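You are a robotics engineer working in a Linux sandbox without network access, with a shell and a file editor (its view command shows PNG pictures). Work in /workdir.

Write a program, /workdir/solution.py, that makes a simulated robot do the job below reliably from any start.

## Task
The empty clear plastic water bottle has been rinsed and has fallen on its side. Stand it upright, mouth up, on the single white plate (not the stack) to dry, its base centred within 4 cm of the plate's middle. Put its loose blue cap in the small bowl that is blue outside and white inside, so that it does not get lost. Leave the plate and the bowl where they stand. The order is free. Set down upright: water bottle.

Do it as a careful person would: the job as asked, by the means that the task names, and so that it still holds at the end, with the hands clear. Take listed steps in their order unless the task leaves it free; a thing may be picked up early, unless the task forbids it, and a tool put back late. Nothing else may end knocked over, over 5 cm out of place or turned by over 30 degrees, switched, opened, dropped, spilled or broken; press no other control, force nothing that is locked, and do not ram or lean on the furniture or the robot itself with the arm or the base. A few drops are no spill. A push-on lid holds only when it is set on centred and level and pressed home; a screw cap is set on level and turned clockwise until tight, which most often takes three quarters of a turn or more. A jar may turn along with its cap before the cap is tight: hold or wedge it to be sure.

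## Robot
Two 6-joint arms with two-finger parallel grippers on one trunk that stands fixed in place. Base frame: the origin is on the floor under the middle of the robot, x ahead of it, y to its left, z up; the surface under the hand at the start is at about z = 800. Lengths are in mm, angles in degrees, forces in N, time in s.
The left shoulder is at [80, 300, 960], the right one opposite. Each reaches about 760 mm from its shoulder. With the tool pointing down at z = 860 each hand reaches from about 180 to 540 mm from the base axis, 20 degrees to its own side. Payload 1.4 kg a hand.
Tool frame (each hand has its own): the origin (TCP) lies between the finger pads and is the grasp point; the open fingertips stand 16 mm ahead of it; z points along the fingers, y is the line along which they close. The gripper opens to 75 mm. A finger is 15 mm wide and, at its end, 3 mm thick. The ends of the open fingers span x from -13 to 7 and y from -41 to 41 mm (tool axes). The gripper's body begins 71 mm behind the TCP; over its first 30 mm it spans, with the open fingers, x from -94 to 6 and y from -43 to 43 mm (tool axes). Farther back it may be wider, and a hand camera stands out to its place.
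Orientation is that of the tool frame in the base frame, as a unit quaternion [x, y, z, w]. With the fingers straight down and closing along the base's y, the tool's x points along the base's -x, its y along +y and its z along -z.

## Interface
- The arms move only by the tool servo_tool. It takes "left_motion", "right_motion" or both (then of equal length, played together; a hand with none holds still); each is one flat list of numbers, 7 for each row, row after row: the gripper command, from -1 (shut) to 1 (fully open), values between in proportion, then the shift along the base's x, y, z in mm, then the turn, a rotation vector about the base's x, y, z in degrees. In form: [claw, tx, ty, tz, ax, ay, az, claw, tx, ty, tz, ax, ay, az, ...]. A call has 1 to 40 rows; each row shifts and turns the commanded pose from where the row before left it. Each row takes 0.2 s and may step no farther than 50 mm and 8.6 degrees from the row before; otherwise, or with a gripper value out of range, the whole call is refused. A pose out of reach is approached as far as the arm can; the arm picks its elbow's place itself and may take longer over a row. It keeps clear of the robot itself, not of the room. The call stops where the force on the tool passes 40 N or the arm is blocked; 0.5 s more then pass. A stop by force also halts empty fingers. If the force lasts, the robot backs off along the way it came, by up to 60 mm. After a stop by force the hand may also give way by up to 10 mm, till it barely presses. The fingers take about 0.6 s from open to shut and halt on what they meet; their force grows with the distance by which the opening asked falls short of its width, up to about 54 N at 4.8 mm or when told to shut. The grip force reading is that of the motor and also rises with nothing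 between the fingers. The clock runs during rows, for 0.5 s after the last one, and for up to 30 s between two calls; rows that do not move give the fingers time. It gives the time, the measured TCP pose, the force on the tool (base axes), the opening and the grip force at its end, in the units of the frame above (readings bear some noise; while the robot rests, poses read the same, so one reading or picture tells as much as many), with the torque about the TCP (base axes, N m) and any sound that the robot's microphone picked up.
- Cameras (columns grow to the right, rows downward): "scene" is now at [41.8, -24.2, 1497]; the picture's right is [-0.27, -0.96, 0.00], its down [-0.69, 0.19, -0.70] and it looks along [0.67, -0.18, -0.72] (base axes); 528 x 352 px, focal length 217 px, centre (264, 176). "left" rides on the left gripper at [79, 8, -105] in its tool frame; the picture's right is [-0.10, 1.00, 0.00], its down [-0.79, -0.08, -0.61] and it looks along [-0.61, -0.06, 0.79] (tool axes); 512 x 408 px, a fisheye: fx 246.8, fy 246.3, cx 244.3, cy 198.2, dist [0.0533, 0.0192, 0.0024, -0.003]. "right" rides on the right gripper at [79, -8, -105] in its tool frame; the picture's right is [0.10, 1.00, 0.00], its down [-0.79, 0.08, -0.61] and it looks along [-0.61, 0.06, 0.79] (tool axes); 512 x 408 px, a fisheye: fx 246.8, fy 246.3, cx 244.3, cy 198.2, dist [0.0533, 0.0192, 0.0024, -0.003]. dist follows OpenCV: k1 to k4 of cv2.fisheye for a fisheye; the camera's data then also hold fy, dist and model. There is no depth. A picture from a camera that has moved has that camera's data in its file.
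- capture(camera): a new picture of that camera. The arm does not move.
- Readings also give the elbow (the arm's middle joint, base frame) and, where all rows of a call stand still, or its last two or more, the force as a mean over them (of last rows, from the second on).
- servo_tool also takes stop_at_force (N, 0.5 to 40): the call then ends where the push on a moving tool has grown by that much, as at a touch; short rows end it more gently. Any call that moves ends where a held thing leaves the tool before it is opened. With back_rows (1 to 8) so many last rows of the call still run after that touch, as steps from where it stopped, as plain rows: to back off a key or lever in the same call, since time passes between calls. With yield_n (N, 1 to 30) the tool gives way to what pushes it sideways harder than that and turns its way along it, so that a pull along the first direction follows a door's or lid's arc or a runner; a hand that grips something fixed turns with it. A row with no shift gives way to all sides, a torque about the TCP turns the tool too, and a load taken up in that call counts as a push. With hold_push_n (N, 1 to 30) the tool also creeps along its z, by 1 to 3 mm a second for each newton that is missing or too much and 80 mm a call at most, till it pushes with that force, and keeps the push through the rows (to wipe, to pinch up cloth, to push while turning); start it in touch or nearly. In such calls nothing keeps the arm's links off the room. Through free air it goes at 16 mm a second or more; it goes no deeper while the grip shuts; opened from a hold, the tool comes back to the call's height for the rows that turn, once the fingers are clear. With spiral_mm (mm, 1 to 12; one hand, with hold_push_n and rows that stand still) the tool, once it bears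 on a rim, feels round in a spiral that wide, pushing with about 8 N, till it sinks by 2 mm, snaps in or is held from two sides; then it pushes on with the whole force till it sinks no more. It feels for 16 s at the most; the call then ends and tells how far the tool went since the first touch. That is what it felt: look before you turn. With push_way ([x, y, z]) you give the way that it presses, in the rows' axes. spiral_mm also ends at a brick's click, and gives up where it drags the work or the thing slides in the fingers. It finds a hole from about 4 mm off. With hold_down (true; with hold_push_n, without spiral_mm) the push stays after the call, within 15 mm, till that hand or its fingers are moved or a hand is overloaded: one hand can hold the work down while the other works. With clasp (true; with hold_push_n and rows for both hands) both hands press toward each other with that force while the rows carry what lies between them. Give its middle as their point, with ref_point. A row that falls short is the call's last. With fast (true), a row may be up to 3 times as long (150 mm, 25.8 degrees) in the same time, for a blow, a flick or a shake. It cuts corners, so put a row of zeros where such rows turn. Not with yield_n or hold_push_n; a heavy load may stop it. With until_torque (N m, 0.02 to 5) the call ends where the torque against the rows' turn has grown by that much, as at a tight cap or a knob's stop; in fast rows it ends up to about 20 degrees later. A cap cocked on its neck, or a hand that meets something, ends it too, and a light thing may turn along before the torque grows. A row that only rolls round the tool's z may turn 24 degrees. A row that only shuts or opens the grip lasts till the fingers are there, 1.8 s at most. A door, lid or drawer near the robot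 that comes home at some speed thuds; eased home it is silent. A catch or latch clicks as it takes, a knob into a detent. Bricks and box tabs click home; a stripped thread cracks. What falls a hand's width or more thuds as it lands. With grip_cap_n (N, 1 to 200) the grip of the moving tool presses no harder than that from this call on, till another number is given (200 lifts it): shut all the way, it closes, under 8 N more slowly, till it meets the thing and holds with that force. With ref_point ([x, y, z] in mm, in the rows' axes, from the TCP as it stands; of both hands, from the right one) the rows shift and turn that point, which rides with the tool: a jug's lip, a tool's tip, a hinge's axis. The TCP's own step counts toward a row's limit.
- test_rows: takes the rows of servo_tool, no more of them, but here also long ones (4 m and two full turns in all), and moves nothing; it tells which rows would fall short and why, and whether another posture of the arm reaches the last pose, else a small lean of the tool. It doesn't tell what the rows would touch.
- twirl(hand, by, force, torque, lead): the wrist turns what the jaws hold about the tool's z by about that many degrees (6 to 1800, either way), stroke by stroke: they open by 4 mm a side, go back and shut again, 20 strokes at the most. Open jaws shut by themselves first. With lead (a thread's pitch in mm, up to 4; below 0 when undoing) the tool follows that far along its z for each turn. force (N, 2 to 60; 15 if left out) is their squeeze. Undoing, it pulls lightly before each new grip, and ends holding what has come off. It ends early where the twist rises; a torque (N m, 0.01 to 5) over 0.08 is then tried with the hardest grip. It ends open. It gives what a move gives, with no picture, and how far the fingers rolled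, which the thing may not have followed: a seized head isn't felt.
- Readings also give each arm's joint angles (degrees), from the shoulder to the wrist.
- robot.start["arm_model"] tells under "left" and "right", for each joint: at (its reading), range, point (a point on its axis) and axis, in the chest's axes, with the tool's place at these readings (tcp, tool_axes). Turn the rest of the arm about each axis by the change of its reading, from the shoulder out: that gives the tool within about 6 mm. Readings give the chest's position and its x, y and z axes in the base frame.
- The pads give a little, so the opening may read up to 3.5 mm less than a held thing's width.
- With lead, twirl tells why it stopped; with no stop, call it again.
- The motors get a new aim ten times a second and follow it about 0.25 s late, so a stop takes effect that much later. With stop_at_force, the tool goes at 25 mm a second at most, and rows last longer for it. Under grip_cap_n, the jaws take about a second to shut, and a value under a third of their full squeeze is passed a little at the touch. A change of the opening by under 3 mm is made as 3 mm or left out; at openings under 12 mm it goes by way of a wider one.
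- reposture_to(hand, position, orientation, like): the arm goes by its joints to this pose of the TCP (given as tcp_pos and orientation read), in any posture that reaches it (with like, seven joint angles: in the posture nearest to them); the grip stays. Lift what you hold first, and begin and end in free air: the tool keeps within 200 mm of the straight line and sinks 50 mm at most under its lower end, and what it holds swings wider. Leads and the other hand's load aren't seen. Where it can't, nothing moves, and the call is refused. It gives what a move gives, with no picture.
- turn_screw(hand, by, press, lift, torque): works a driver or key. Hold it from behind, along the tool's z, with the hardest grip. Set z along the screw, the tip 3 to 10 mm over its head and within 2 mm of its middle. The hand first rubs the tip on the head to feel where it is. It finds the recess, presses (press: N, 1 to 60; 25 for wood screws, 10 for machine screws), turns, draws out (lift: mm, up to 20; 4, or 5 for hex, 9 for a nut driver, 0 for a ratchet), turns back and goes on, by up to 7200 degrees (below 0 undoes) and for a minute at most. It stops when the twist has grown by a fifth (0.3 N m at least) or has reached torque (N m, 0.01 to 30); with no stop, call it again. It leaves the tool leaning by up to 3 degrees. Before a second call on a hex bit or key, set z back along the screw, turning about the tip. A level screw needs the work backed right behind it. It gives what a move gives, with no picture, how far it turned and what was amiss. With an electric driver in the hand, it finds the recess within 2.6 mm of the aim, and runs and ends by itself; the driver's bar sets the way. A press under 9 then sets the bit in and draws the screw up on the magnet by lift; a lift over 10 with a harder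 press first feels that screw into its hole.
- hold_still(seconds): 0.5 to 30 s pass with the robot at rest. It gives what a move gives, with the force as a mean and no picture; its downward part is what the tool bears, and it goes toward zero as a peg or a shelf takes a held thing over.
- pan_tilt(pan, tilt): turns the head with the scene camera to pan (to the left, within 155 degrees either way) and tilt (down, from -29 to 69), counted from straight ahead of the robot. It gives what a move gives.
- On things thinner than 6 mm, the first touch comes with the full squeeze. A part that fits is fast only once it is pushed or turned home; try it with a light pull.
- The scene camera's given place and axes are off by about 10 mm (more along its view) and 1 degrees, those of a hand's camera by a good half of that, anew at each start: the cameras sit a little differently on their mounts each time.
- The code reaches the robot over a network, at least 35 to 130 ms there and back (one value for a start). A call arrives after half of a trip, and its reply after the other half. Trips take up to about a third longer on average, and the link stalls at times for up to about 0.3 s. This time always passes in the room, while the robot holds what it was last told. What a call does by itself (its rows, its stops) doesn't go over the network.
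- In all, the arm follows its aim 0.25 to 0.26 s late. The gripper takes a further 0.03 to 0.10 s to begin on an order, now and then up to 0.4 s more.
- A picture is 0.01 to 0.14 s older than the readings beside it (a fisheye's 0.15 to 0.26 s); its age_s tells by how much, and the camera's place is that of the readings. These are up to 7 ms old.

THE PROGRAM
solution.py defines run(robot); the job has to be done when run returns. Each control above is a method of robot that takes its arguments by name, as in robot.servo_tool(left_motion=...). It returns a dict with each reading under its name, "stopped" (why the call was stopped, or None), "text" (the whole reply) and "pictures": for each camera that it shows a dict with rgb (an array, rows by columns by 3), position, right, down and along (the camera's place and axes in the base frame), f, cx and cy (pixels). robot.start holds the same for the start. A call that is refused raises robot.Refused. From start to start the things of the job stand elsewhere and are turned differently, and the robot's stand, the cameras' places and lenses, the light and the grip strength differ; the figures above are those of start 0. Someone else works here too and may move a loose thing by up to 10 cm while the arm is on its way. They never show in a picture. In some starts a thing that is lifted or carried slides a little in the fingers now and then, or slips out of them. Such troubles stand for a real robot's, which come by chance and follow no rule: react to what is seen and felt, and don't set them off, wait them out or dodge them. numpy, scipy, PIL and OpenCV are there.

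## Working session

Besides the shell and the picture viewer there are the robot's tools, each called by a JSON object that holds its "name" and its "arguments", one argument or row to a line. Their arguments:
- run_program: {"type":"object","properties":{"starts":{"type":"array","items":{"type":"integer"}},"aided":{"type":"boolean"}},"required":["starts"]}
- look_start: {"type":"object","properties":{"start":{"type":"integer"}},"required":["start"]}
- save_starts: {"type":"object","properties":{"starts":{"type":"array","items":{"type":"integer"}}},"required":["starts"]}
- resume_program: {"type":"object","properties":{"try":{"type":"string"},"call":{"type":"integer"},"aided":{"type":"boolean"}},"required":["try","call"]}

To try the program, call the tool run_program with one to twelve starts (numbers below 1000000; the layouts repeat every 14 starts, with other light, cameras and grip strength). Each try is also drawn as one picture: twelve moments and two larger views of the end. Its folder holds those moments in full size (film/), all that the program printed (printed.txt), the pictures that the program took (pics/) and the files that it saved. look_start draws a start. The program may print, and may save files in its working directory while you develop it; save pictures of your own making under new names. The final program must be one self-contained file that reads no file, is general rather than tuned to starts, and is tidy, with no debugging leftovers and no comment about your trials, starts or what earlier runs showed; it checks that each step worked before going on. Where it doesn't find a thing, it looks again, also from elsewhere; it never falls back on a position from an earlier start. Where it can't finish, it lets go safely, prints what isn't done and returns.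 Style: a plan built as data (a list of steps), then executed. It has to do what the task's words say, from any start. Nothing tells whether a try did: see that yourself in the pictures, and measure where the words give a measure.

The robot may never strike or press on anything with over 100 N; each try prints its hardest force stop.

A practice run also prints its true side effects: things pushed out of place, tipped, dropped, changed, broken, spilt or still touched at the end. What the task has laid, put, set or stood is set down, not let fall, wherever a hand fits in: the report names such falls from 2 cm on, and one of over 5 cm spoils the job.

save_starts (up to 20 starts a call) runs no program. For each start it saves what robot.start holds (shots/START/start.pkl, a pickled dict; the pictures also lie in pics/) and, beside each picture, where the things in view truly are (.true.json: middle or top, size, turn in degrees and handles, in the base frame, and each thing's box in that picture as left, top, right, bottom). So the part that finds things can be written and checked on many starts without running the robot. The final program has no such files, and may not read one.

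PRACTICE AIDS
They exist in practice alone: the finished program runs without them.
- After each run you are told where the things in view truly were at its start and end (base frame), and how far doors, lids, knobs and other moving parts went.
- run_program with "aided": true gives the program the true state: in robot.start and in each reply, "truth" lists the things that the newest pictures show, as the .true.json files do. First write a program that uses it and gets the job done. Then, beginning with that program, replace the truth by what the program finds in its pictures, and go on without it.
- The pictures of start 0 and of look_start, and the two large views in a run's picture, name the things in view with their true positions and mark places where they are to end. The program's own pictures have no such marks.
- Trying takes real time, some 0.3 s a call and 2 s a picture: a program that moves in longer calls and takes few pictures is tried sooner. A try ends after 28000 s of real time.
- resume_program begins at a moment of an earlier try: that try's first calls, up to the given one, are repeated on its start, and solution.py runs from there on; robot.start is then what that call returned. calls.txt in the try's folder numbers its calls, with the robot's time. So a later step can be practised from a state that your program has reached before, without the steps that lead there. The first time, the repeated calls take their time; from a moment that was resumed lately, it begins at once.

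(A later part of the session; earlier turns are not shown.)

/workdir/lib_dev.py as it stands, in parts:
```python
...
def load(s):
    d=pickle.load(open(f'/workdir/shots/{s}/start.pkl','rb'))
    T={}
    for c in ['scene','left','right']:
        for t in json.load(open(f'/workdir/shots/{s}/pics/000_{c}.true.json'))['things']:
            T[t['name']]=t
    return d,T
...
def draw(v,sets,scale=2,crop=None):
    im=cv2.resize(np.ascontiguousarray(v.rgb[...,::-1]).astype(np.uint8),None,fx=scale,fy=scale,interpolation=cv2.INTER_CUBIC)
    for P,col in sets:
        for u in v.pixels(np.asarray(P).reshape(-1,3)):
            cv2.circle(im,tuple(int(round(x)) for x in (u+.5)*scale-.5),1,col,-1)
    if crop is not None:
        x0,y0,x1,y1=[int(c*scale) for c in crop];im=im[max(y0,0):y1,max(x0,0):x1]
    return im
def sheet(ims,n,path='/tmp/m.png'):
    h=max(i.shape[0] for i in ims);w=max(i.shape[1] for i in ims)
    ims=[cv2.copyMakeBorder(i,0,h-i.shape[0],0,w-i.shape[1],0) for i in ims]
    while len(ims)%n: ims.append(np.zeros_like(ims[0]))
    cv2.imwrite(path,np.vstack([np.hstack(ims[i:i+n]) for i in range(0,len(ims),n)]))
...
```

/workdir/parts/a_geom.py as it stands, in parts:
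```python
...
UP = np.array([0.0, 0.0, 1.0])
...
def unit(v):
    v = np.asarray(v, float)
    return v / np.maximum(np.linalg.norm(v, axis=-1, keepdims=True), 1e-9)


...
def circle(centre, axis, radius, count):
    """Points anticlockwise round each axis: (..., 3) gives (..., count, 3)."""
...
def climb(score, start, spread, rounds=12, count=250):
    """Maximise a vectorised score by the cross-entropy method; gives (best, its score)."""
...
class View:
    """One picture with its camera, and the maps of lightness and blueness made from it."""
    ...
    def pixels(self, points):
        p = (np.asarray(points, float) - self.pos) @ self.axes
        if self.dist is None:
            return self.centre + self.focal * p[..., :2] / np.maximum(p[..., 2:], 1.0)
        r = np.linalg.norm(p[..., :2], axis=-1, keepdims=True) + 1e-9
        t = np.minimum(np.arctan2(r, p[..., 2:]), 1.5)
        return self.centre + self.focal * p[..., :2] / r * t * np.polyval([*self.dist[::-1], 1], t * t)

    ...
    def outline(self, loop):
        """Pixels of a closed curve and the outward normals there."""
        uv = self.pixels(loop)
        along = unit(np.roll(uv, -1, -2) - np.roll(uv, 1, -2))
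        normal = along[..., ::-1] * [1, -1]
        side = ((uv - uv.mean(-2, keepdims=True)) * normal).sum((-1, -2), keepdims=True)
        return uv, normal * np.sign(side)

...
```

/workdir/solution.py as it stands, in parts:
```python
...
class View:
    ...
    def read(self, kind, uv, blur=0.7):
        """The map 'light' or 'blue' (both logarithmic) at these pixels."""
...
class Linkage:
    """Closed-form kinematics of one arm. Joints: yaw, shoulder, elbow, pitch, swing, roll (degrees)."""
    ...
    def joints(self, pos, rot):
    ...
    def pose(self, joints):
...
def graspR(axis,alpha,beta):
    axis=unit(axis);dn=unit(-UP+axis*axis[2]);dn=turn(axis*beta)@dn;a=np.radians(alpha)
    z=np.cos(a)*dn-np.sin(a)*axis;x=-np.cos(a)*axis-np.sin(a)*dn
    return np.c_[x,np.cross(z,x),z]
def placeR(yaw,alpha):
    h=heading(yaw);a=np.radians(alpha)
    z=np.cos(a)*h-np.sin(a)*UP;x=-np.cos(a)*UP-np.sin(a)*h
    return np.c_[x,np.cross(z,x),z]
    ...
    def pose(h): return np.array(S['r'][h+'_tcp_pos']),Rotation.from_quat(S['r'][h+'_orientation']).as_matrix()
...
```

{"name": "run_program", "arguments": {
  "starts": [3],
  "aided": true
}}

```text
start 3: the program ran to its end; ended at 65 s after 57 calls; force stops 0; side effects: greasy plate was pushed out of place; water bottle was dropped, not set down; picture: runs/003_start3/film.png
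truly, at the start (base frame, mm): water bottle middle [485.0, 132.0, 834.0], turned 176.0 degrees; side plate middle [434.0, -56.0, 810.0], turned -98.0 degrees; lid middle [400.0, -200.0, 806.0], turned -90.0 degrees; rice bowl middle [472.0, -295.0, 829.0], turned 179.0 degrees; sink stopper middle [480.0, 280.0, 813.0], turned 0.0 degrees; top left unit drawer middle [449.0, 605.0, 689.0], slid to 0.0 (shut 0.0, open 273.0); blue colander middle [751.0, -396.0, 860.0], turned -90.0 degrees; sesame oil bottle middle [716.0, 491.0, 870.0], turned -30.0 degrees; bottle cap middle [716.0, 491.0, 917.0], turned -30.0 degrees; vinegar bottle middle [771.0, 449.0, 880.0], turned -20.0 degrees; bottle cap middle [771.0, 449.0, 954.0], turned -20.0 degrees; chilli oil bottle middle [763.0, 506.0, 877.0], turned -50.0 degrees; bottle cap middle [763.0, 506.0, 930.0], turned -50.0 degrees; top right unit drawer middle [449.0, -675.0, 688.0], slid to 0.0 (shut 0.0, open 273.0); jar lid middle [738.0, 578.0, 902.0], turned -90.0 degrees; pepper jar middle [738.0, 578.0, 863.0], turned -90.0 degrees
truly, at the end (base frame, mm): water bottle middle [441.0, -146.0, 838.0], turned 38.0 degrees; side plate middle [420.0, -122.0, 810.0], turned -90.0 degrees; lid middle [473.0, -293.0, 814.0], turned -100.0 degrees; rice bowl middle [474.0, -298.0, 829.0], turned 179.0 degrees; sink stopper middle [480.0, 280.0, 813.0], turned 0.0 degrees; blue colander middle [751.0, -396.0, 860.0], turned -90.0 degrees
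truly, parts that move: top left unit drawer slides from 0 (shut) to 273 (open) mm: 0 at the start, 0 to 0 on the way, 0 at the end; top right unit drawer slides from 0 (shut) to 273 (open) mm: 0 at the start, 0 to 0 on the way, 0 at the end; right sink cupboard door turns from 0 (shut) to 108 (open) degrees: 0 at the start, 0 to 0 on the way, 0 at the end; left sink cupboard door turns from 0 (shut) to 108 (open) degrees: 0 at the start, 0 to 0 on the way, 0 at the end
73.0, -293.0, 814.0], 0)]
left grip 0 60.1 7.6 43.4 ["left joints allow a turn about the tool's z of: [60.0, -180.0]"]
  pic left gripped [('water bottle', [484.0, 132.0, 834.0], 91), ('lid', [473.0, -293.0, 814.0], 0)]
left [465. 132. 904.] err [-2.6 -1.7 -6.7] [1.3 0.3 0. ] dq [-0.7  0.9  0.3 -0.1  1.1 -0.6] slack 23 F [8.1, -5.5, 0.5] gap 60.1 7.7 None 45.2
  pic left lifted [('water bottle', [461.0, 131.0, 893.0], 83), ('lid', [473.0, -293.0, 814.0], 0)]
left [434. -56. 961.] err [ -1.3  -0.6 -10.4] [1.7 1.2 0.7] dq [-0.6  0.9 -0.5  1.7  1.4  0.1] slack 32 F [4.5, -2.3, 0.9] gap 59.8 7.1 None 51.6
  pic left upright [('water bottle', [434.0, -55.0, 947.0], 18), ('lid', [473.0, -293.0, 814.0], 0)]
  pic scene upright [('water bottle', [434.0, -55.0, 947.0], 18), ('lid', [473.0, -293.0, 814.0], 0)]
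right [ 374. -256.  930.] err [ 2.2 -1.7  7.1] [ 0.2 -0.2 -0.2] dq [-0.4  0.  -1.7  1.5  0.2 -0.2] slack 21 F [-0.5, -0.5, 2.4] gap 74.8 0.0 None 55.8
  pic right upright [('water bottle', [434.0, -55.0, 947.0], 18), ('lid', [473.0, -293.0, 814.0], 0)]
left [434. -56. 941.] err [-1.8 -2.9 12. ] [-1.  -0.9 -0.4] dq [-0.9 -0.6 -0.5  1.7  1.2  0.1] slack 29 F [0.4, -1.4, 2.7] gap 59.8 7.3 None 56.9
left [434. -56. 896.] err [-0.6 -0.9 31.1] [-0.9 -0.7 -0.4] dq [-0.9 -6.2 -0.8  6.5  0.8 -0. ] slack 19 F [-0.2, -1.2, -0.3] gap 59.8 6.9 stopped in row 8 (left hand): the force on the tool changed by as much as was asked; the commanded pose now lies on the row's line, as far along as the tool got 59.1
  pic left down [('water bottle', [434.0, -56.0, 924.0], 15), ('lid', [473.0, -293.0, 814.0], 0)]
  pic right down [('water bottle', [434.0, -56.0, 924.0], 15), ('lid', [473.0, -293.0, 814.0], 0)]
left grip 75 74.8 0.2 61.2 ["left joints allow a turn about the tool's z of: [120.0, -110.0]"]
  pic left open [('water bottle', [441.0, -146.0, 838.0], 90), ('lid', [473.0, -293.0, 814.0], 0)]
left [380. -12. 936.] err [ 0.9 -0.6 -1.6] [ 0.4  0.3 -0.2] dq [ 0.2  0.2 -0.5  1.  -0.5  0. ] slack 14 F [3.5, -3.5, -2.1] gap 74.8 0.1 None 63.5
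  pic left back [('water bottle', [441.0, -146.0, 838.0], 90), ('lid', [473.0, -293.0, 814.0], 0)]
left [ 342.   20. 1015.] err [-1.   0.3 -1.7] [ 0.2 -0.   0.1] dq [ 0.   0.4 -0.1  0.5 -0.1  0.1] slack 13 F [3.2, -2.9, -0.7] gap 74.8 0.0 None 65.0
  pic right end [('water bottle', [441.0, -146.0, 838.0], 90), ('lid', [473.0, -293.0, 814.0], 0)]
  pic scene end [('water bottle', [441.0, -146.0, 838.0], 90), ('lid', [473.0, -293.0, 814.0], 0)]
```

```bash
cd /workdir; head -42 runs/003_start3/printed.txt | cut -c1-200; cat >> lib_dev.py <<'E'
def showlog(run,tags,n=3,scale=1.0):
    L=pickle.load(open(f'/workdir/runs/{run}/log.pkl','rb'));ims=[]
    for t,r,s in L:
        if t in tags:
            for p in r['pictures'].values():
                im=cv2.resize(np.ascontiguousarray(p['rgb'][...,::-1]),None,fx=scale,fy=scale,interpolation=cv2.INTER_CUBIC);cv2.putText(im,t,(5,20),0,0.6,(0,255,255),2);ims.append(im)
    sheet(ims,n)
E
python3 -c "
from lib_dev import *
showlog('003_start3',['left at','left gripped','left lifted','left upright','scene upright','right upright','left down','right down','left open'])"
```

```text
right [ 330. -450. 1000.] err [-1.5 -0.1 -6.3] [ 0.2  1.1 -0.4] dq [ 0.   0.6  0.7 -0.3 -0.4  0.4] slack 13 F [-0.1, 0.0, -2.3] gap 75.0 0.1 None 2.0
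left [ 330.  420. 1000.] err [-2.3 -1.7 -4.4] [0.  0.7 0. ] dq [-0.3 -0.1  1.1 -0.4  0.4 -0.2] slack 13 F [0.3, -2.2, -2.2] gap 75.0 0.0 None 3.8
  pic scene survey [('water bottle', [485.0, 132.0, 834.0], 91), ('lid', [400.0, -200.0, 806.0], 0)]
right [ 400. -200.  916.] err [-0.1  0.4  4.2] [ 0.4 -0.4  0.3] dq [-0.1 -0.7 -0.1  0.2  0.4 -0.3] slack 30 F [0.1, -0.4, 2.4] gap 75.0 0.0 None 8.1
  pic right cap [('water bottle', [485.0, 132.0, 834.0], 91), ('lid', [400.0, -200.0, 806.0], 0)]
right [ 400. -200.  856.] err [3.1 0.5 5.3] [ 0.6 -0.6  0.2] dq [-0.2 -0.5 -0.6  0.3  0.5 -0.4] slack 43 F [3.6, 1.5, 1.8] gap 75.0 0.1 None 9.2
  pic right cap [('water bottle', [485.0, 132.0, 834.0], 91), ('lid', [400.0, -200.0, 806.0], 0)]
right [ 400. -200.  831.] err [-1.5 -0.1  0.3] [0.1 0.1 0.1] dq [-0.2 -0.8 -0.2  0.4  0.6 -0.4] slack 47 F [0.2, 0.2, 2.4] gap 75.0 0.0 None 10.3
  pic right cap [('water bottle', [485.0, 132.0, 834.0], 91), ('lid', [400.0, -200.0, 806.0], 0)]
right [ 400. -200.  804.] err [-0.2  1.4 14.9] [0.2 0.  0.2] dq [-0.1 -2.8 -1.3  3.4  0.7 -0.4] slack 45 F [1.9, 0.2, -1.0] gap 75.0 0.1 stopped in row 5 (right hand): the force on the tool changed by
  pic right touch [('water bottle', [485.0, 132.0, 834.0], 91), ('lid', [400.0, -200.0, 806.0], 0)]
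right [ 400. -199.  821.] err [-0.4  0.  -1.8] [0.1 0.  0.1] dq [-0.   0.1  0.3 -0.4  0.1 -0.1] slack 46 F [-0.4, -0.4, -2.0] gap 75.0 0.0 None 12.9
right grip 0 30.8 15.2 17.7 ["right joints allow a turn about the tool's z of: [110.0, -130.0]"]
right [ 400. -200.  916.] err [ 0.7  0.2 -5.8] [-0.1  0.8 -0.1] dq [-0.1  1.2 -0.2 -0.1  0.1  0. ] slack 30 F [2.8, 1.6, -1.7] gap 30.8 14.8 None 19.1
  pic right held cap [('water bottle', [485.0, 132.0, 834.0], 91), ('lid', [401.0, -201.0, 896.0], 1)]
right [ 472. -295.  915.] err [-0.1 -0.4  1.8] [-0.3 -0.2 -0.4] dq [ 0.1 -0.2 -0.   0.1 -0.4  0.4] slack 33 F [-9.0, 0.5, -2.0] gap 30.8 14.6 None 20.6
  pic right bowl [('water bottle', [485.0, 132.0, 834.0], 91), ('lid', [474.0, -295.0, 903.0], 6)]
right [ 472. -295.  870.] err [3.  0.7 4.9] [ 0.1 -0.7 -0.1] dq [ 0.1 -0.6 -0.5  0.3 -0.4  0.5] slack 43 F [1.3, 0.9, 2.1] gap 30.8 15.1 None 21.7
  pic right bowl [('water bottle', [485.0, 132.0, 834.0], 91), ('lid', [477.0, -294.0, 861.0], 6)]
right [ 472. -295.  815.] err [-1.   0.1 37.1] [-0.1  0.5 -0.1] dq [ 0.2 -4.3 -4.3  8.3 -0.5  0.7] slack 54 F [-1.1, -0.4, -1.6] gap 30.8 15.6 stopped in row 6 (right hand): the force on the tool chan
  pic right in bowl [('water bottle', [485.0, 132.0, 834.0], 91), ('lid', [473.0, -294.0, 838.0], 5)]
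right grip 42 41.8 0.0 25.1 ["right joints allow a turn about the tool's z of: [120.0, -120.0]"]
right [ 472. -295.  915.] err [ 1.4  0.7 -4.7] [0.2 0.8 0.2] dq [-0.   1.2 -0.7  0.3  0.3 -0.1] slack 33 F [0.8, 0.7, -1.8] gap 41.8 0.1 None 26.3
right grip 75 74.8 0.0 27.5 ["right joints allow a turn about the tool's z of: [120.0, -120.0]"]
  pic right after [('water bottle', [485.0, 132.0, 834.0], 91), ('lid', [473.0, -293.0, 814.0], 0)]
right [ 330. -450. 1000.] err [ 5.6 -1.   2.2] [-0.1 -0.7  0.3] dq [ 0.2  0.6 -1.1 -0.2  0.3 -0.1] slack 13 F [4.2, -2.6, 2.5] gap 74.8 0.1 None 30.2
  pic scene survey [('water bottle', [485.0, 132.0, 834.0], 91), ('lid', [473.0, -293.0, 814.0], 0)]
beta 8
left [449. 118. 958.] err [-3.7 -0.5 -2.3] [0.2 0.  0.4] dq [-0.4 -0.4  1.1 -0.4  0.3 -0.8] slack 13 F [-7.2, 5.9, -3.3] gap 75.0 0.0 None 35.3
  pic left view [('water bottle', [485.0, 132.0, 834.0], 91), ('lid', [473.0, -293.0, 814.0], 0)]
left [475. 119. 902.] err [-4.5 -1.9  1.1] [ 0.5 -1.  -0.2] dq [-0.8 -1.6  2.8 -1.6  1.  -0.6] slack 5 F [-9.1, 6.5, -2.1] gap 75.0 0.0 None 36.7
  pic left pre [('water bottle', [485.0, 132.0, 834.0], 91), ('lid', [473.0, -293.0, 814.0], 0)]
left [479. 123. 878.] err [ 2.5 -1.4  3.4] [-0.1 -0.3 -0.2] dq [-0.8 -1.3  1.5 -1.   1.  -0.4] slack 10 F [-3.3, 1.2, 1.7] gap 75.0 0.0 None 37.6
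  pic left pre [('water bottle', [485.0, 132.0, 834.0], 91), ('lid', [473.0, -293.0, 814.0], 0)]
left [482. 128. 853.] err [0.  0.  0.2] [0.1 0.  0.2] dq [-0.8 -1.2  1.3 -0.8  1.1 -0.6] slack 15 F [0.0, -1.5, 1.9] gap 75.0 0.1 None 38.9
left [484. 131. 839.] err [ 0.5 -0.1  0.1] [-0.1  0.   0.3] dq [-0.8 -1.   1.  -0.7  1.  -0.8] slack 18 F [-0.5, -0.3, 1.2] gap 75.0 0.1 None 40.3
  pic left at [('water bottle', [485.0, 132.0, 834.0], 91), ('lid', [473.0, -293.0, 814.0], 0)]
left grip 0 60.1 7.6 43.4 ["left joints allow a turn about the tool's z of: [60.0, -180.0]"]
  pic left gripped [('water bottle', [484.0, 132.0, 834.0], 91), ('lid', [473.0, -293.0, 814.0], 0)]
left [465. 132. 904.] err [-2.6 -1.7 -6.7] [1.3 0.3 0. ] dq [-0.7  0.9  0.3 -0.1  1.1 -0.6] slack 23 F [8.1, -5.5, 0.5] gap 60.1 7.7 None 45.2
  pic left lifted [('water bottle', [461.0, 131.0, 893.0], 83), ('lid', [473.0, -293.0, 814.0], 0)]
left [434. -56. 961.] err [ -1.3  -0.6 -10.4] [1.7 1.2 0.7] dq [-0.6  0.9 -0.5  1.7  1.4  0.1] slack 32 F [4.5, -2.3, 0.9] gap 59.8 7.1 None 51.6
```

View /tmp/m.png

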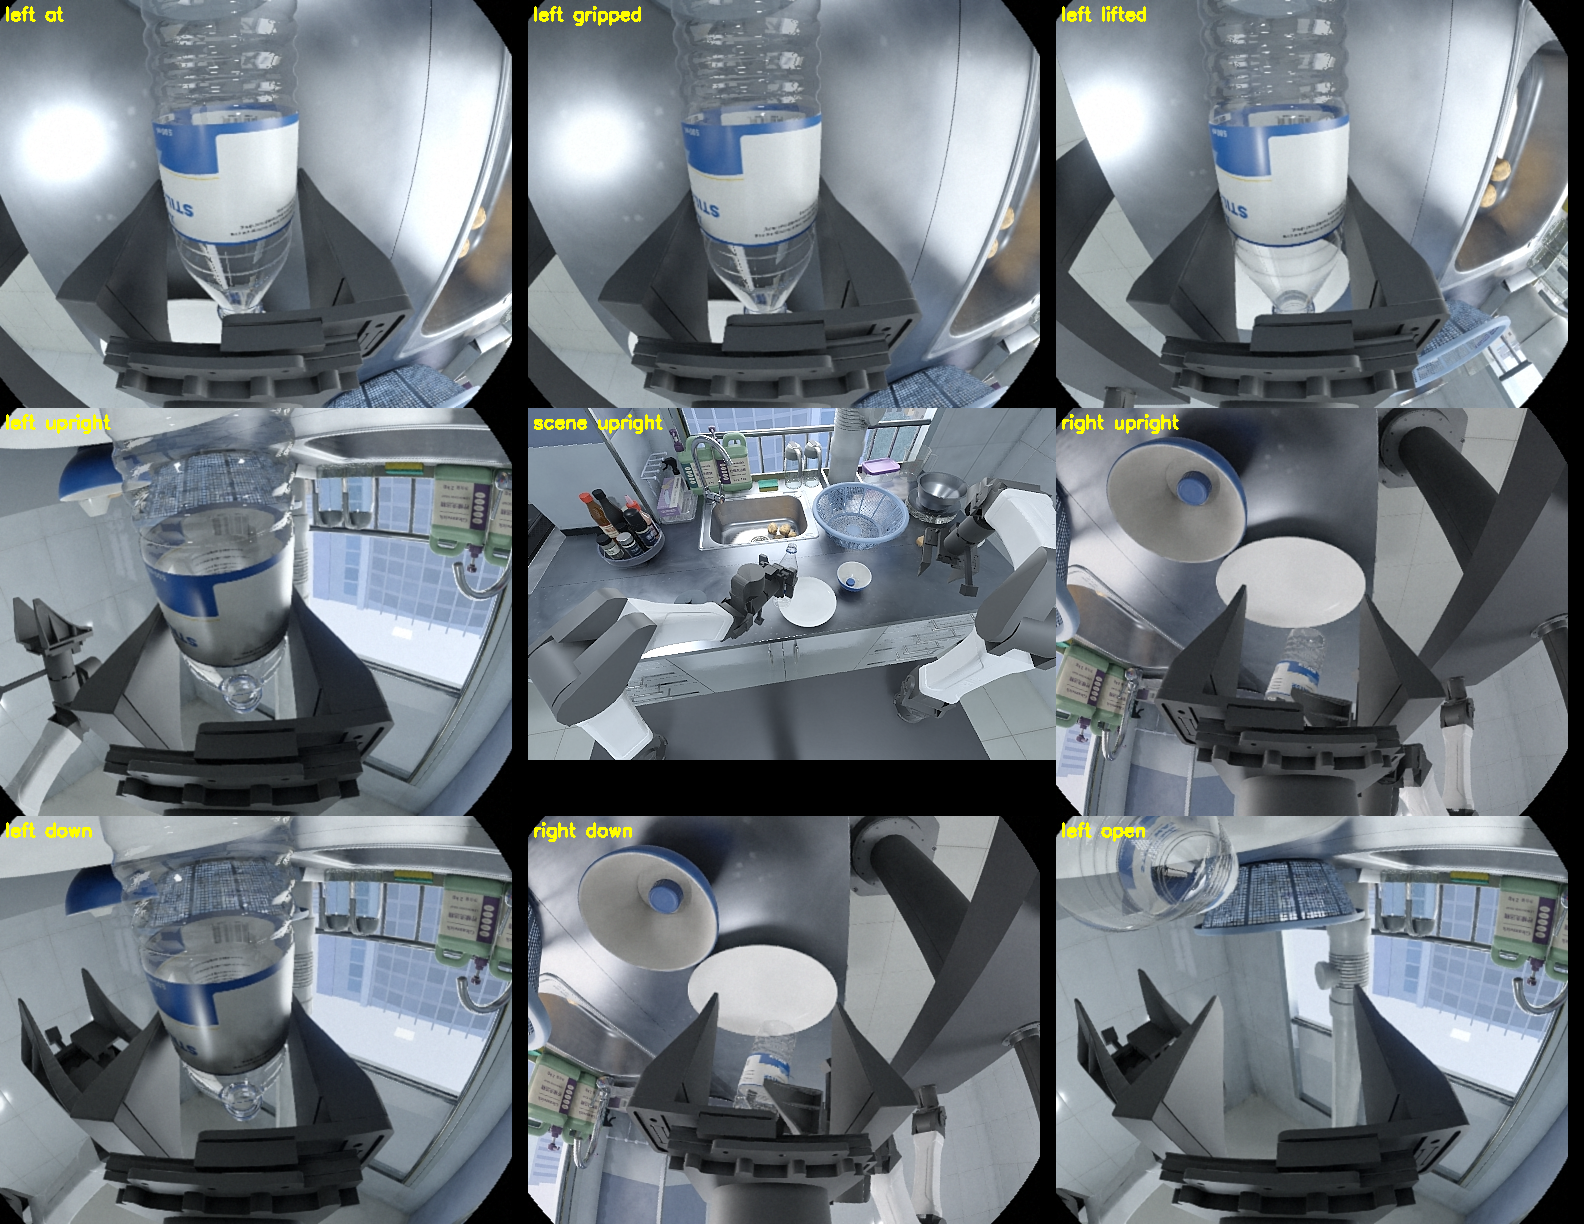

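```bash
cd /workdir; python3 -c "
from lib_dev import *
L=pickle.load(open('runs/003_start3/log.pkl','rb'))
last=None
for t,r,s in L:
    T={x['name']:x for x in r['truth']}
    k=[(T[n]['centre'],T[n]['tilt']) if n in T else None for n in ['side plate','water bottle']]
    if k!=last: print(t,s['clock'],k,[l for l in r['text'].split('\n') if 'sound' in l or 'heard' in l])
    last=k
"; ls runs/003_start3/film
```

```text
start 0.0 [([434.0, -56.0, 810.0], 0), ([485.0, 132.0, 834.0], 91)] []
grip 43.4 [([434.0, -56.0, 810.0], 0), ([484.0, 132.0, 834.0], 91)] []
move left 45.2 [([434.0, -56.0, 810.0], 0), ([461.0, 131.0, 893.0], 83)] []
move left 51.6 [([420.0, -122.0, 810.0], 0), ([434.0, -55.0, 947.0], 18)] []
move left 56.9 [([420.0, -122.0, 810.0], 0), ([432.0, -59.0, 950.0], 15)] []
move left 59.1 [([420.0, -122.0, 810.0], 0), ([434.0, -56.0, 924.0], 15)] []
grip 61.2 [([420.0, -122.0, 810.0], 0), ([441.0, -146.0, 838.0], 90)] []
00_0s.png
01_5s.png
02_10s.png
03_18s.png
04_24s.png
05_30s.png
06_35s.png
07_52s.png
08_52s.png
09_57s.png
10_65s.png
11_65s.png
```

View /workdir/runs/003_start3/film.png

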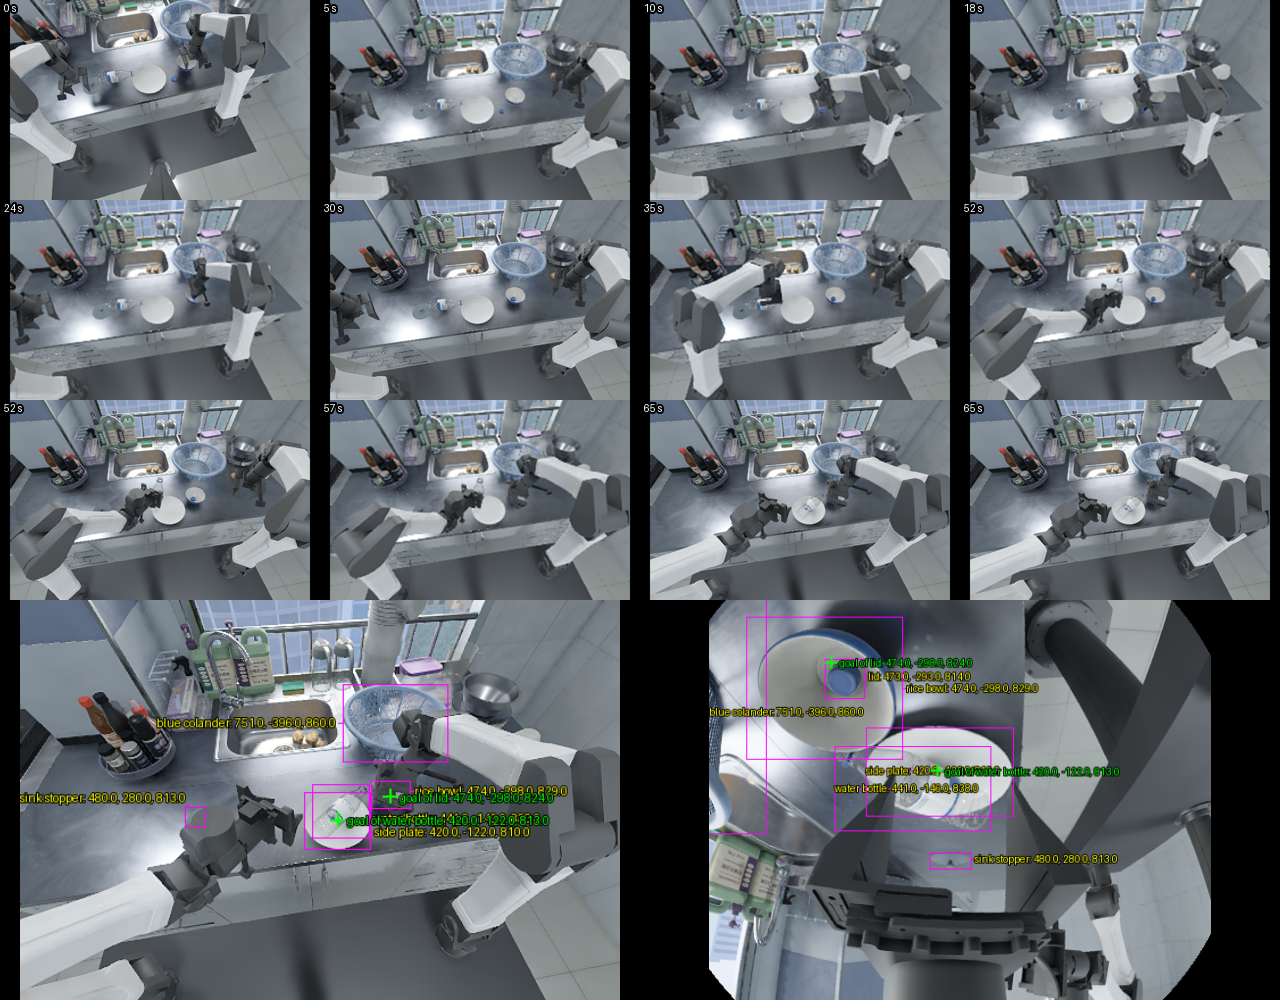

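```bash
cd /workdir; python3 -c "
from lib_dev import *
exec(open('solution.py').read())
L=pickle.load(open('runs/003_start3/log.pkl','rb'))
last=None
for t,r,s in L:
    T={x['name']:x for x in r['truth']}
    k=[(T[n]['centre'],T[n]['tilt']) if n in T else None for n in ['rice bowl']]
    if k!=last: print(t,s['clock'],k)
    last=k
d=L[0][1];k=Linkage(d['arm_model']['left'],np.array(d['chest position']))
ax=np.array([0,-1,-.017]);q0=k.joints(np.array([465,132,904.]),graspR(ax,0,13));q1=k.joints(np.array([434,-56,961.]),placeR(-40,10))
for t in np.linspace(0,1,8):
    p,R=k.pose(q0+(q1-q0)*t);print(p.round(),(p+107*R[:,0]).round())
showlog('003_start3',['right touch','right held cap','right bowl','right in bowl','right after'])"
```

```text
start 0.0 [([472.0, -295.0, 829.0], 0)]
move right 12.0 [([474.0, -298.0, 829.0], 0)]
[465. 132. 904.] [465. 239. 906.]
[475. 101. 895.] [464. 207. 881.]
[480.  70. 891.] [462. 171. 859.]
[482.  40. 893.] [460. 130. 841.]
[478.  10. 901.] [456.  87. 830.]
[469. -16. 916.] [449.  42. 828.]
[455. -39. 936.] [437.  -3. 837.]
[434. -56. 961.] [420. -44. 856.]
```

View /tmp/m.png

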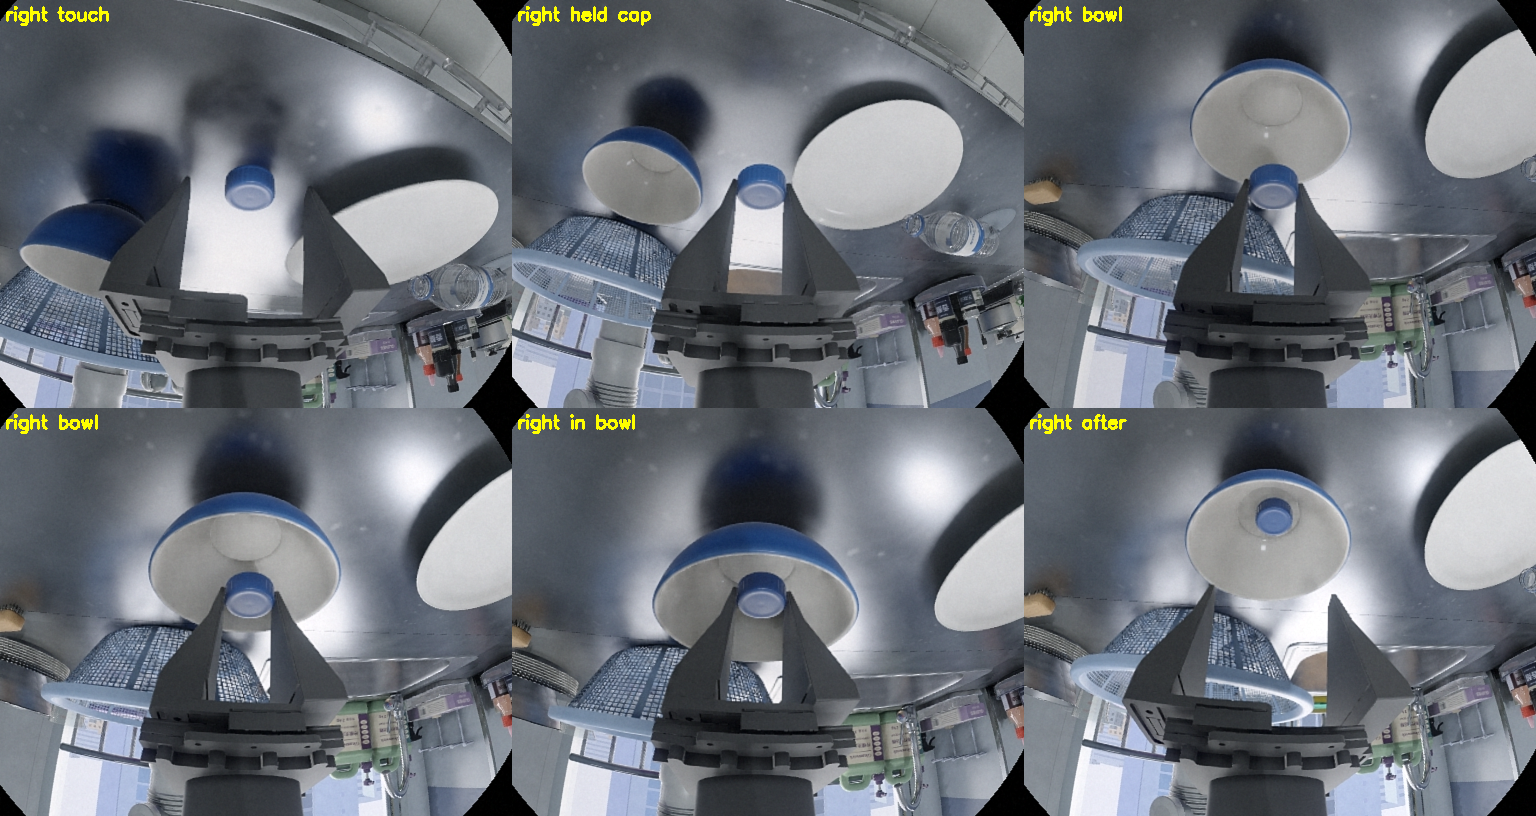

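```bash
cd /workdir; cat >> lib_dev.py <<'E'
def pics(run,tags=None):
    L=pickle.load(open(f'/workdir/runs/{run}/log.pkl','rb'));out=[]
    for t,r,s in L:
        if r.get('pictures') and t!='start' and (tags is None or t in tags):
            for c,p in r['pictures'].items(): out.append((t,p,{x['name']:x for x in r.get('truth',[])},s))
    return out
E
cat > /tmp/b.py <<'E'
import sys;sys.path.insert(0,'/workdir')
from lib_dev import *
exec(open('/workdir/parts/a_geom.py').read())
np.set_printoptions(precision=1,suppress=True)
P=pics('002_start1',['left'])+pics('003_start3',['left view','left pre'])
def pose(x,a0):
    e1=unit(np.cross(a0,UP));e2=np.cross(a0,e1)
    return x[:,:3],unit(a0+np.radians(x[:,3:4])*e1+np.radians(x[:,4:5])*e2)
def ridge(v,loop,blur):
    uv,n=v.outline(loop);n=n*(1.5+1.5*blur)
    c=v.read('blue',uv,blur);return c-v.read('blue',uv+n,blur),c-v.read('blue',uv-n,blur)
def score(v,x,a0,m,blur):
    c,a=pose(x,a0);s=0
    for h,r in [(-m[0],m[3]),(m[0],m[3]),(m[1],m[2])]:
        loop=circle(c+a*h,a,r,48);o,i=ridge(v,loop,blur);k=0.25/max(blur,1)
        s=s+(np.tanh(o/k)+np.tanh(i/k)).mean(-1)
    return s
m=np.array([24,95,15,32.]);X=[];A=[]
for t,p,T,s in P:
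    v=View(p);tl=np.radians(T['water bottle']['tilt']);a0=np.array([0,-np.sin(tl),np.cos(tl)]);x=np.r_[T['water bottle']['centre'],0,0,m[:2]]
    f=lambda x,b:score(v,x,a0,[x[:,5:6],x[:,6:7],m[2],m[3]],b)
    best=None
    for dy in [-10,0,10,20]:
        y,_=climb(lambda x:f(x,2.0),x+[0,dy,0,0,0,0,0],[8,6,8,4,4,2,4],10,400);y,sc=climb(lambda x:f(x,0.7),y,[1.5,1.5,2,1.5,1.5,1,2],12,400)
        if best is None or sc>best[1]: best=y,sc
    print(t,best,T['water bottle']['centre']);X.append(best[0]);A.append(a0)
ims=[]
for (t,p,T,s),x,a0 in zip(P,X,A):
    v=View(p);c,a=pose(x[None],a0);c=c[0];a=a[0]
    ims.append(draw(v,[(circle(c+a*h,a,r,40),(0,0,255)) for h,r in [(-x[5],32),(x[5],32),(x[6],15)]]+[(circle(c+a*(x[6]+14-213),a,28,40),(0,255,0)),(circle(c+a*(x[6]+14),a,13,20),(0,255,0))],2,(140,0,380,320)))
sheet(ims,3)
E
time python3 /tmp/b.py
```

```text
Traceback (most recent call last):
  File "/tmp/b.py", line 5, in <module>
    P=pics('002_start1',['left'])+pics('003_start3',['left view','left pre'])
      ~~~~^^^^^^^^^^^^^^^^^^^^^^^
  File "/workdir/lib_dev.py", line 48, in pics
    for t,r,s in L:
        ^^^^^
ValueError: not enough values to unpack (expected 3, got 2)

real	0m0.373s
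user	0m0.513s
sys	0m0.045s
```

View /tmp/m.png

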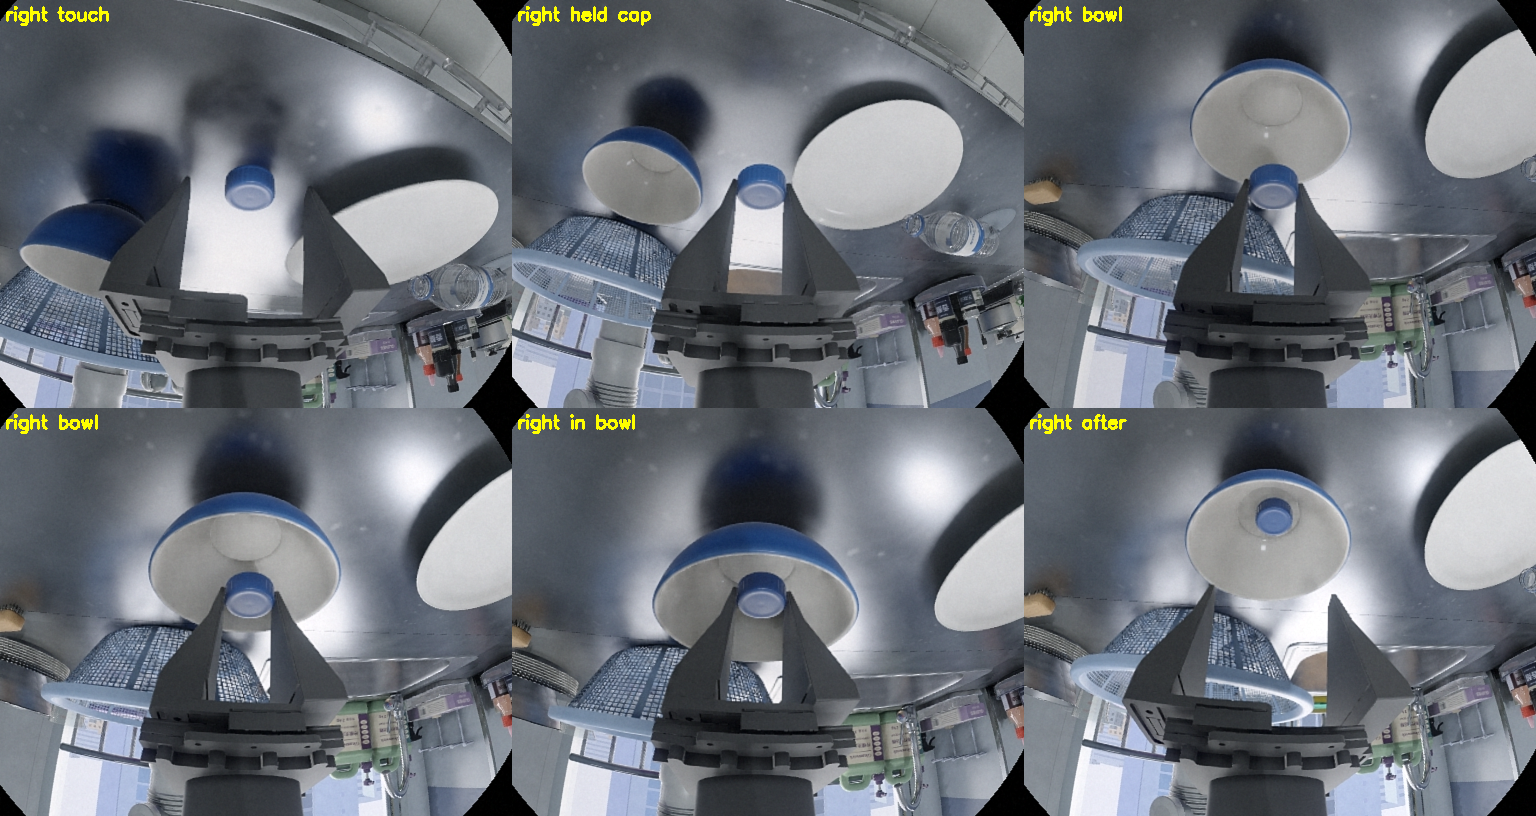

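```bash
cd /workdir; python3 -c "
import pickle
L=pickle.load(open('runs/002_start1/log.pkl','rb'));o=[];s=None
for t,r in L:
    if 'left_tcp_pos' in r: s=r
    o.append((t,r,s))
pickle.dump(o,open('runs/002_start1/log.pkl','wb'))"; time python3 /tmp/b.py
```

```text
left (array([548.6,  94.5, 834. ,   2. ,  -8.1,  21.5, 106. ]), 1.3890104293823242) [535.0, 103.0, 843.0]
left (array([542.6,  98.1, 840.4,   1.8,  -8.7,  20.5, 101.7]), 1.3027911186218262) [535.0, 103.0, 843.0]
left (array([539.1, 107.1, 846.8,  -1. ,  -2.5,  24.5,  84.6]), 1.0423939228057861) [535.0, 103.0, 843.0]
left view (array([485. , 130.1, 824.7,   6.6,  -6.8,  22.8,  98.3]), 1.3067426681518555) [485.0, 132.0, 834.0]
left pre (array([478.5, 114.9, 835.8,   3. ,   3.2,  11.5,  84.8]), 1.4536285400390625) [485.0, 132.0, 834.0]
left pre (array([479.7, 149.5, 840.4,   3.5,  -2.6,  24.4, 108. ]), 2.1107139587402344) [485.0, 132.0, 834.0]
real	0m5.906s
user	0m6.051s
sys	0m0.056s
```

```bash
cd /workdir; cat > /tmp/c.py <<'E'
exec(open('/tmp/b.py').read().split('def pose')[0])
def grid(im,x0,y0,sc):
    for x in range(0,im.shape[1]//sc,20): cv2.putText(im,str(x+x0),(x*sc,12),0,0.4,(0,255,255),1);cv2.line(im,(x*sc+sc//2,0),(x*sc+sc//2,22),(0,255,255))
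    for y in range(20,im.shape[0]//sc,20): cv2.putText(im,str(y+y0),(0,y*sc),0,0.4,(0,255,255),1);cv2.line(im,(0,y*sc+sc//2),(35,y*sc+sc//2),(0,255,255))
    return im
ims=[]
for i in [1,3]:
    v=View(P[i][1]);ims.append(grid(draw(v,[],4,(170,0,300,280)),170,0,4))
v.read('blue',np.zeros((1,2)),0.7);b=v.maps['blue',0.7][0:280,170:300]
ims.append(cv2.cvtColor(cv2.resize(np.clip(b*250+80,0,255).astype(np.uint8),None,fx=4,fy=4,interpolation=cv2.INTER_CUBIC),cv2.COLOR_GRAY2BGR))
sheet(ims,3)
E
python3 /tmp/c.py
```

```text
(no output)
```

View /tmp/m.png

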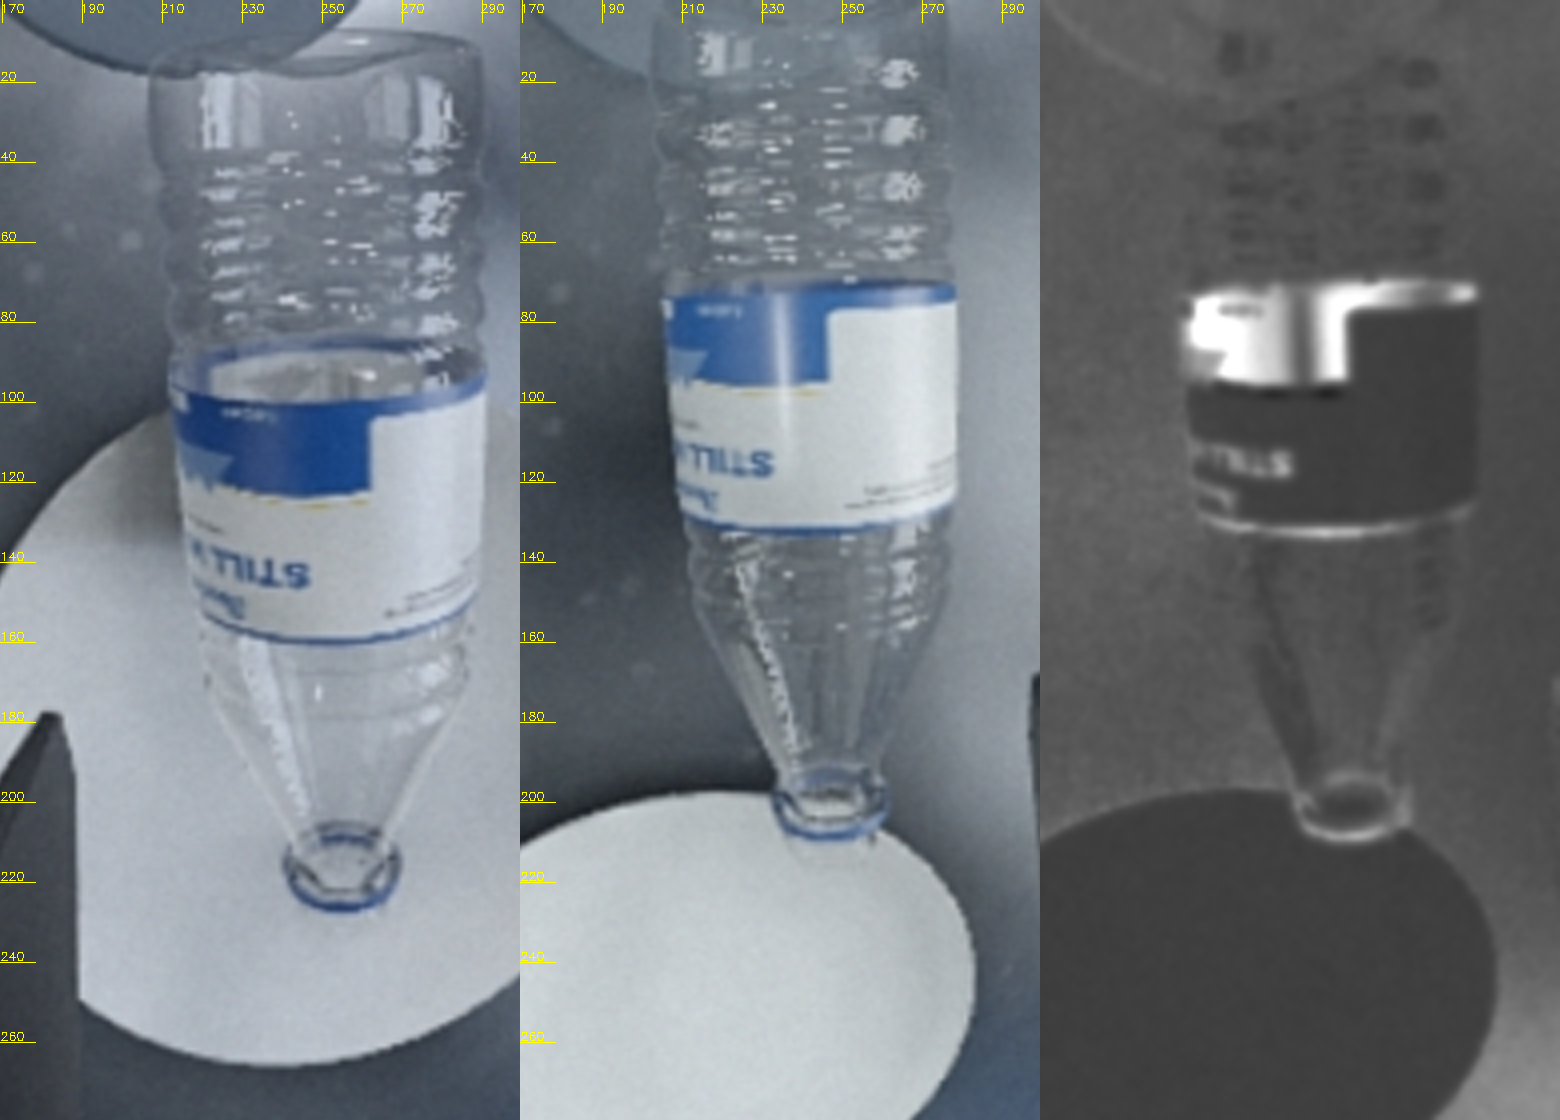

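```bash
cd /workdir; cat > /tmp/d.py <<'E'
exec(open('/tmp/b.py').read().split('def ridge')[0])
from scipy.optimize import least_squares
D={1:dict(b=[(213,96),(220,98),(240,99.5),(260,98.5),(280,95.5),(291,92.5),(230,85.5),(250,83.5),(260,83),(275,84.5)],t=[(220,152),(230,158),(250,160),(270,157),(283,152),(289,146)],s=[(212.5,100),(215,130),(217,145),(291.5,95),(290.5,120),(289,145)],r=[(241,215),(244,223),(255,226.5),(266,223),(269,215),(255,208.5)]),
3:dict(b=[(206,73),(220,71.5),(240,70),(260,69.5),(278,70.5)],t=[(211,128),(220,131),(240,132.5),(260,131),(272,128),(278,124)],s=[(205.5,75),(208,110),(278.5,75),(279,110)],r=[(233.5,200),(237,206),(247,208.5),(257,206),(260.5,200),(247,193.5)])}
def res(z):
    out=[]
    for j,i in enumerate(D):
        v=View(P[i][1]);tl=np.radians(P[i][2]['water bottle']['tilt']);a0=np.array([0,-np.sin(tl),np.cos(tl)])
        c,a=pose(z[None,3+5*j:8+5*j],a0);c=c[0];a=a[0]
        for k,h,r in [('b',-z[0],32),('t',z[0],32),('r',z[1],z[2])]:
            uv=v.pixels(circle(c+a*h,a,r,3000));out+=[np.linalg.norm(uv-q,axis=1).min() for q in D[i][k]]
        for q in D[i]['s']:
            n=unit(np.cross(ray(v,q),a));out.append(abs(n@(c-v.pos))-32)
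    return np.array(out)
r=least_squares(res,np.r_[23,97,15,542,98,840,0,0,485,130,828,0,0],diff_step=1e-4,x_scale=1);print(r.x,np.abs(r.fun).max(),r.fun.std())
ims=[]
for j,i in enumerate(D):
    z=r.x;v=View(P[i][1]);tl=np.radians(P[i][2]['water bottle']['tilt']);a0=np.array([0,-np.sin(tl),np.cos(tl)])
    c,a=pose(z[None,3+5*j:8+5*j],a0);c=c[0];a=a[0]
    ims.append(draw(v,[(circle(c+a*h,a,rr,40),(0,0,255)) for h,rr in [(-z[0],32),(z[0],32),(z[1],z[2])]]+[(circle(c+a*(z[1]+14-213),a,28,40),(0,255,0)),(circle(c+a*(z[1]+14),a,13,20),(0,255,0))],3,(170,0,310,260)))
sheet(ims,2)
E
python3 /tmp/d.py
```

```text
[ 25.9  87.   17.1 537.6 104.8 854.7   6.5 -24.4 472.9 153.9 867.3   5.5
 -11.4] 4.037138743909485 1.6584811347634079
```

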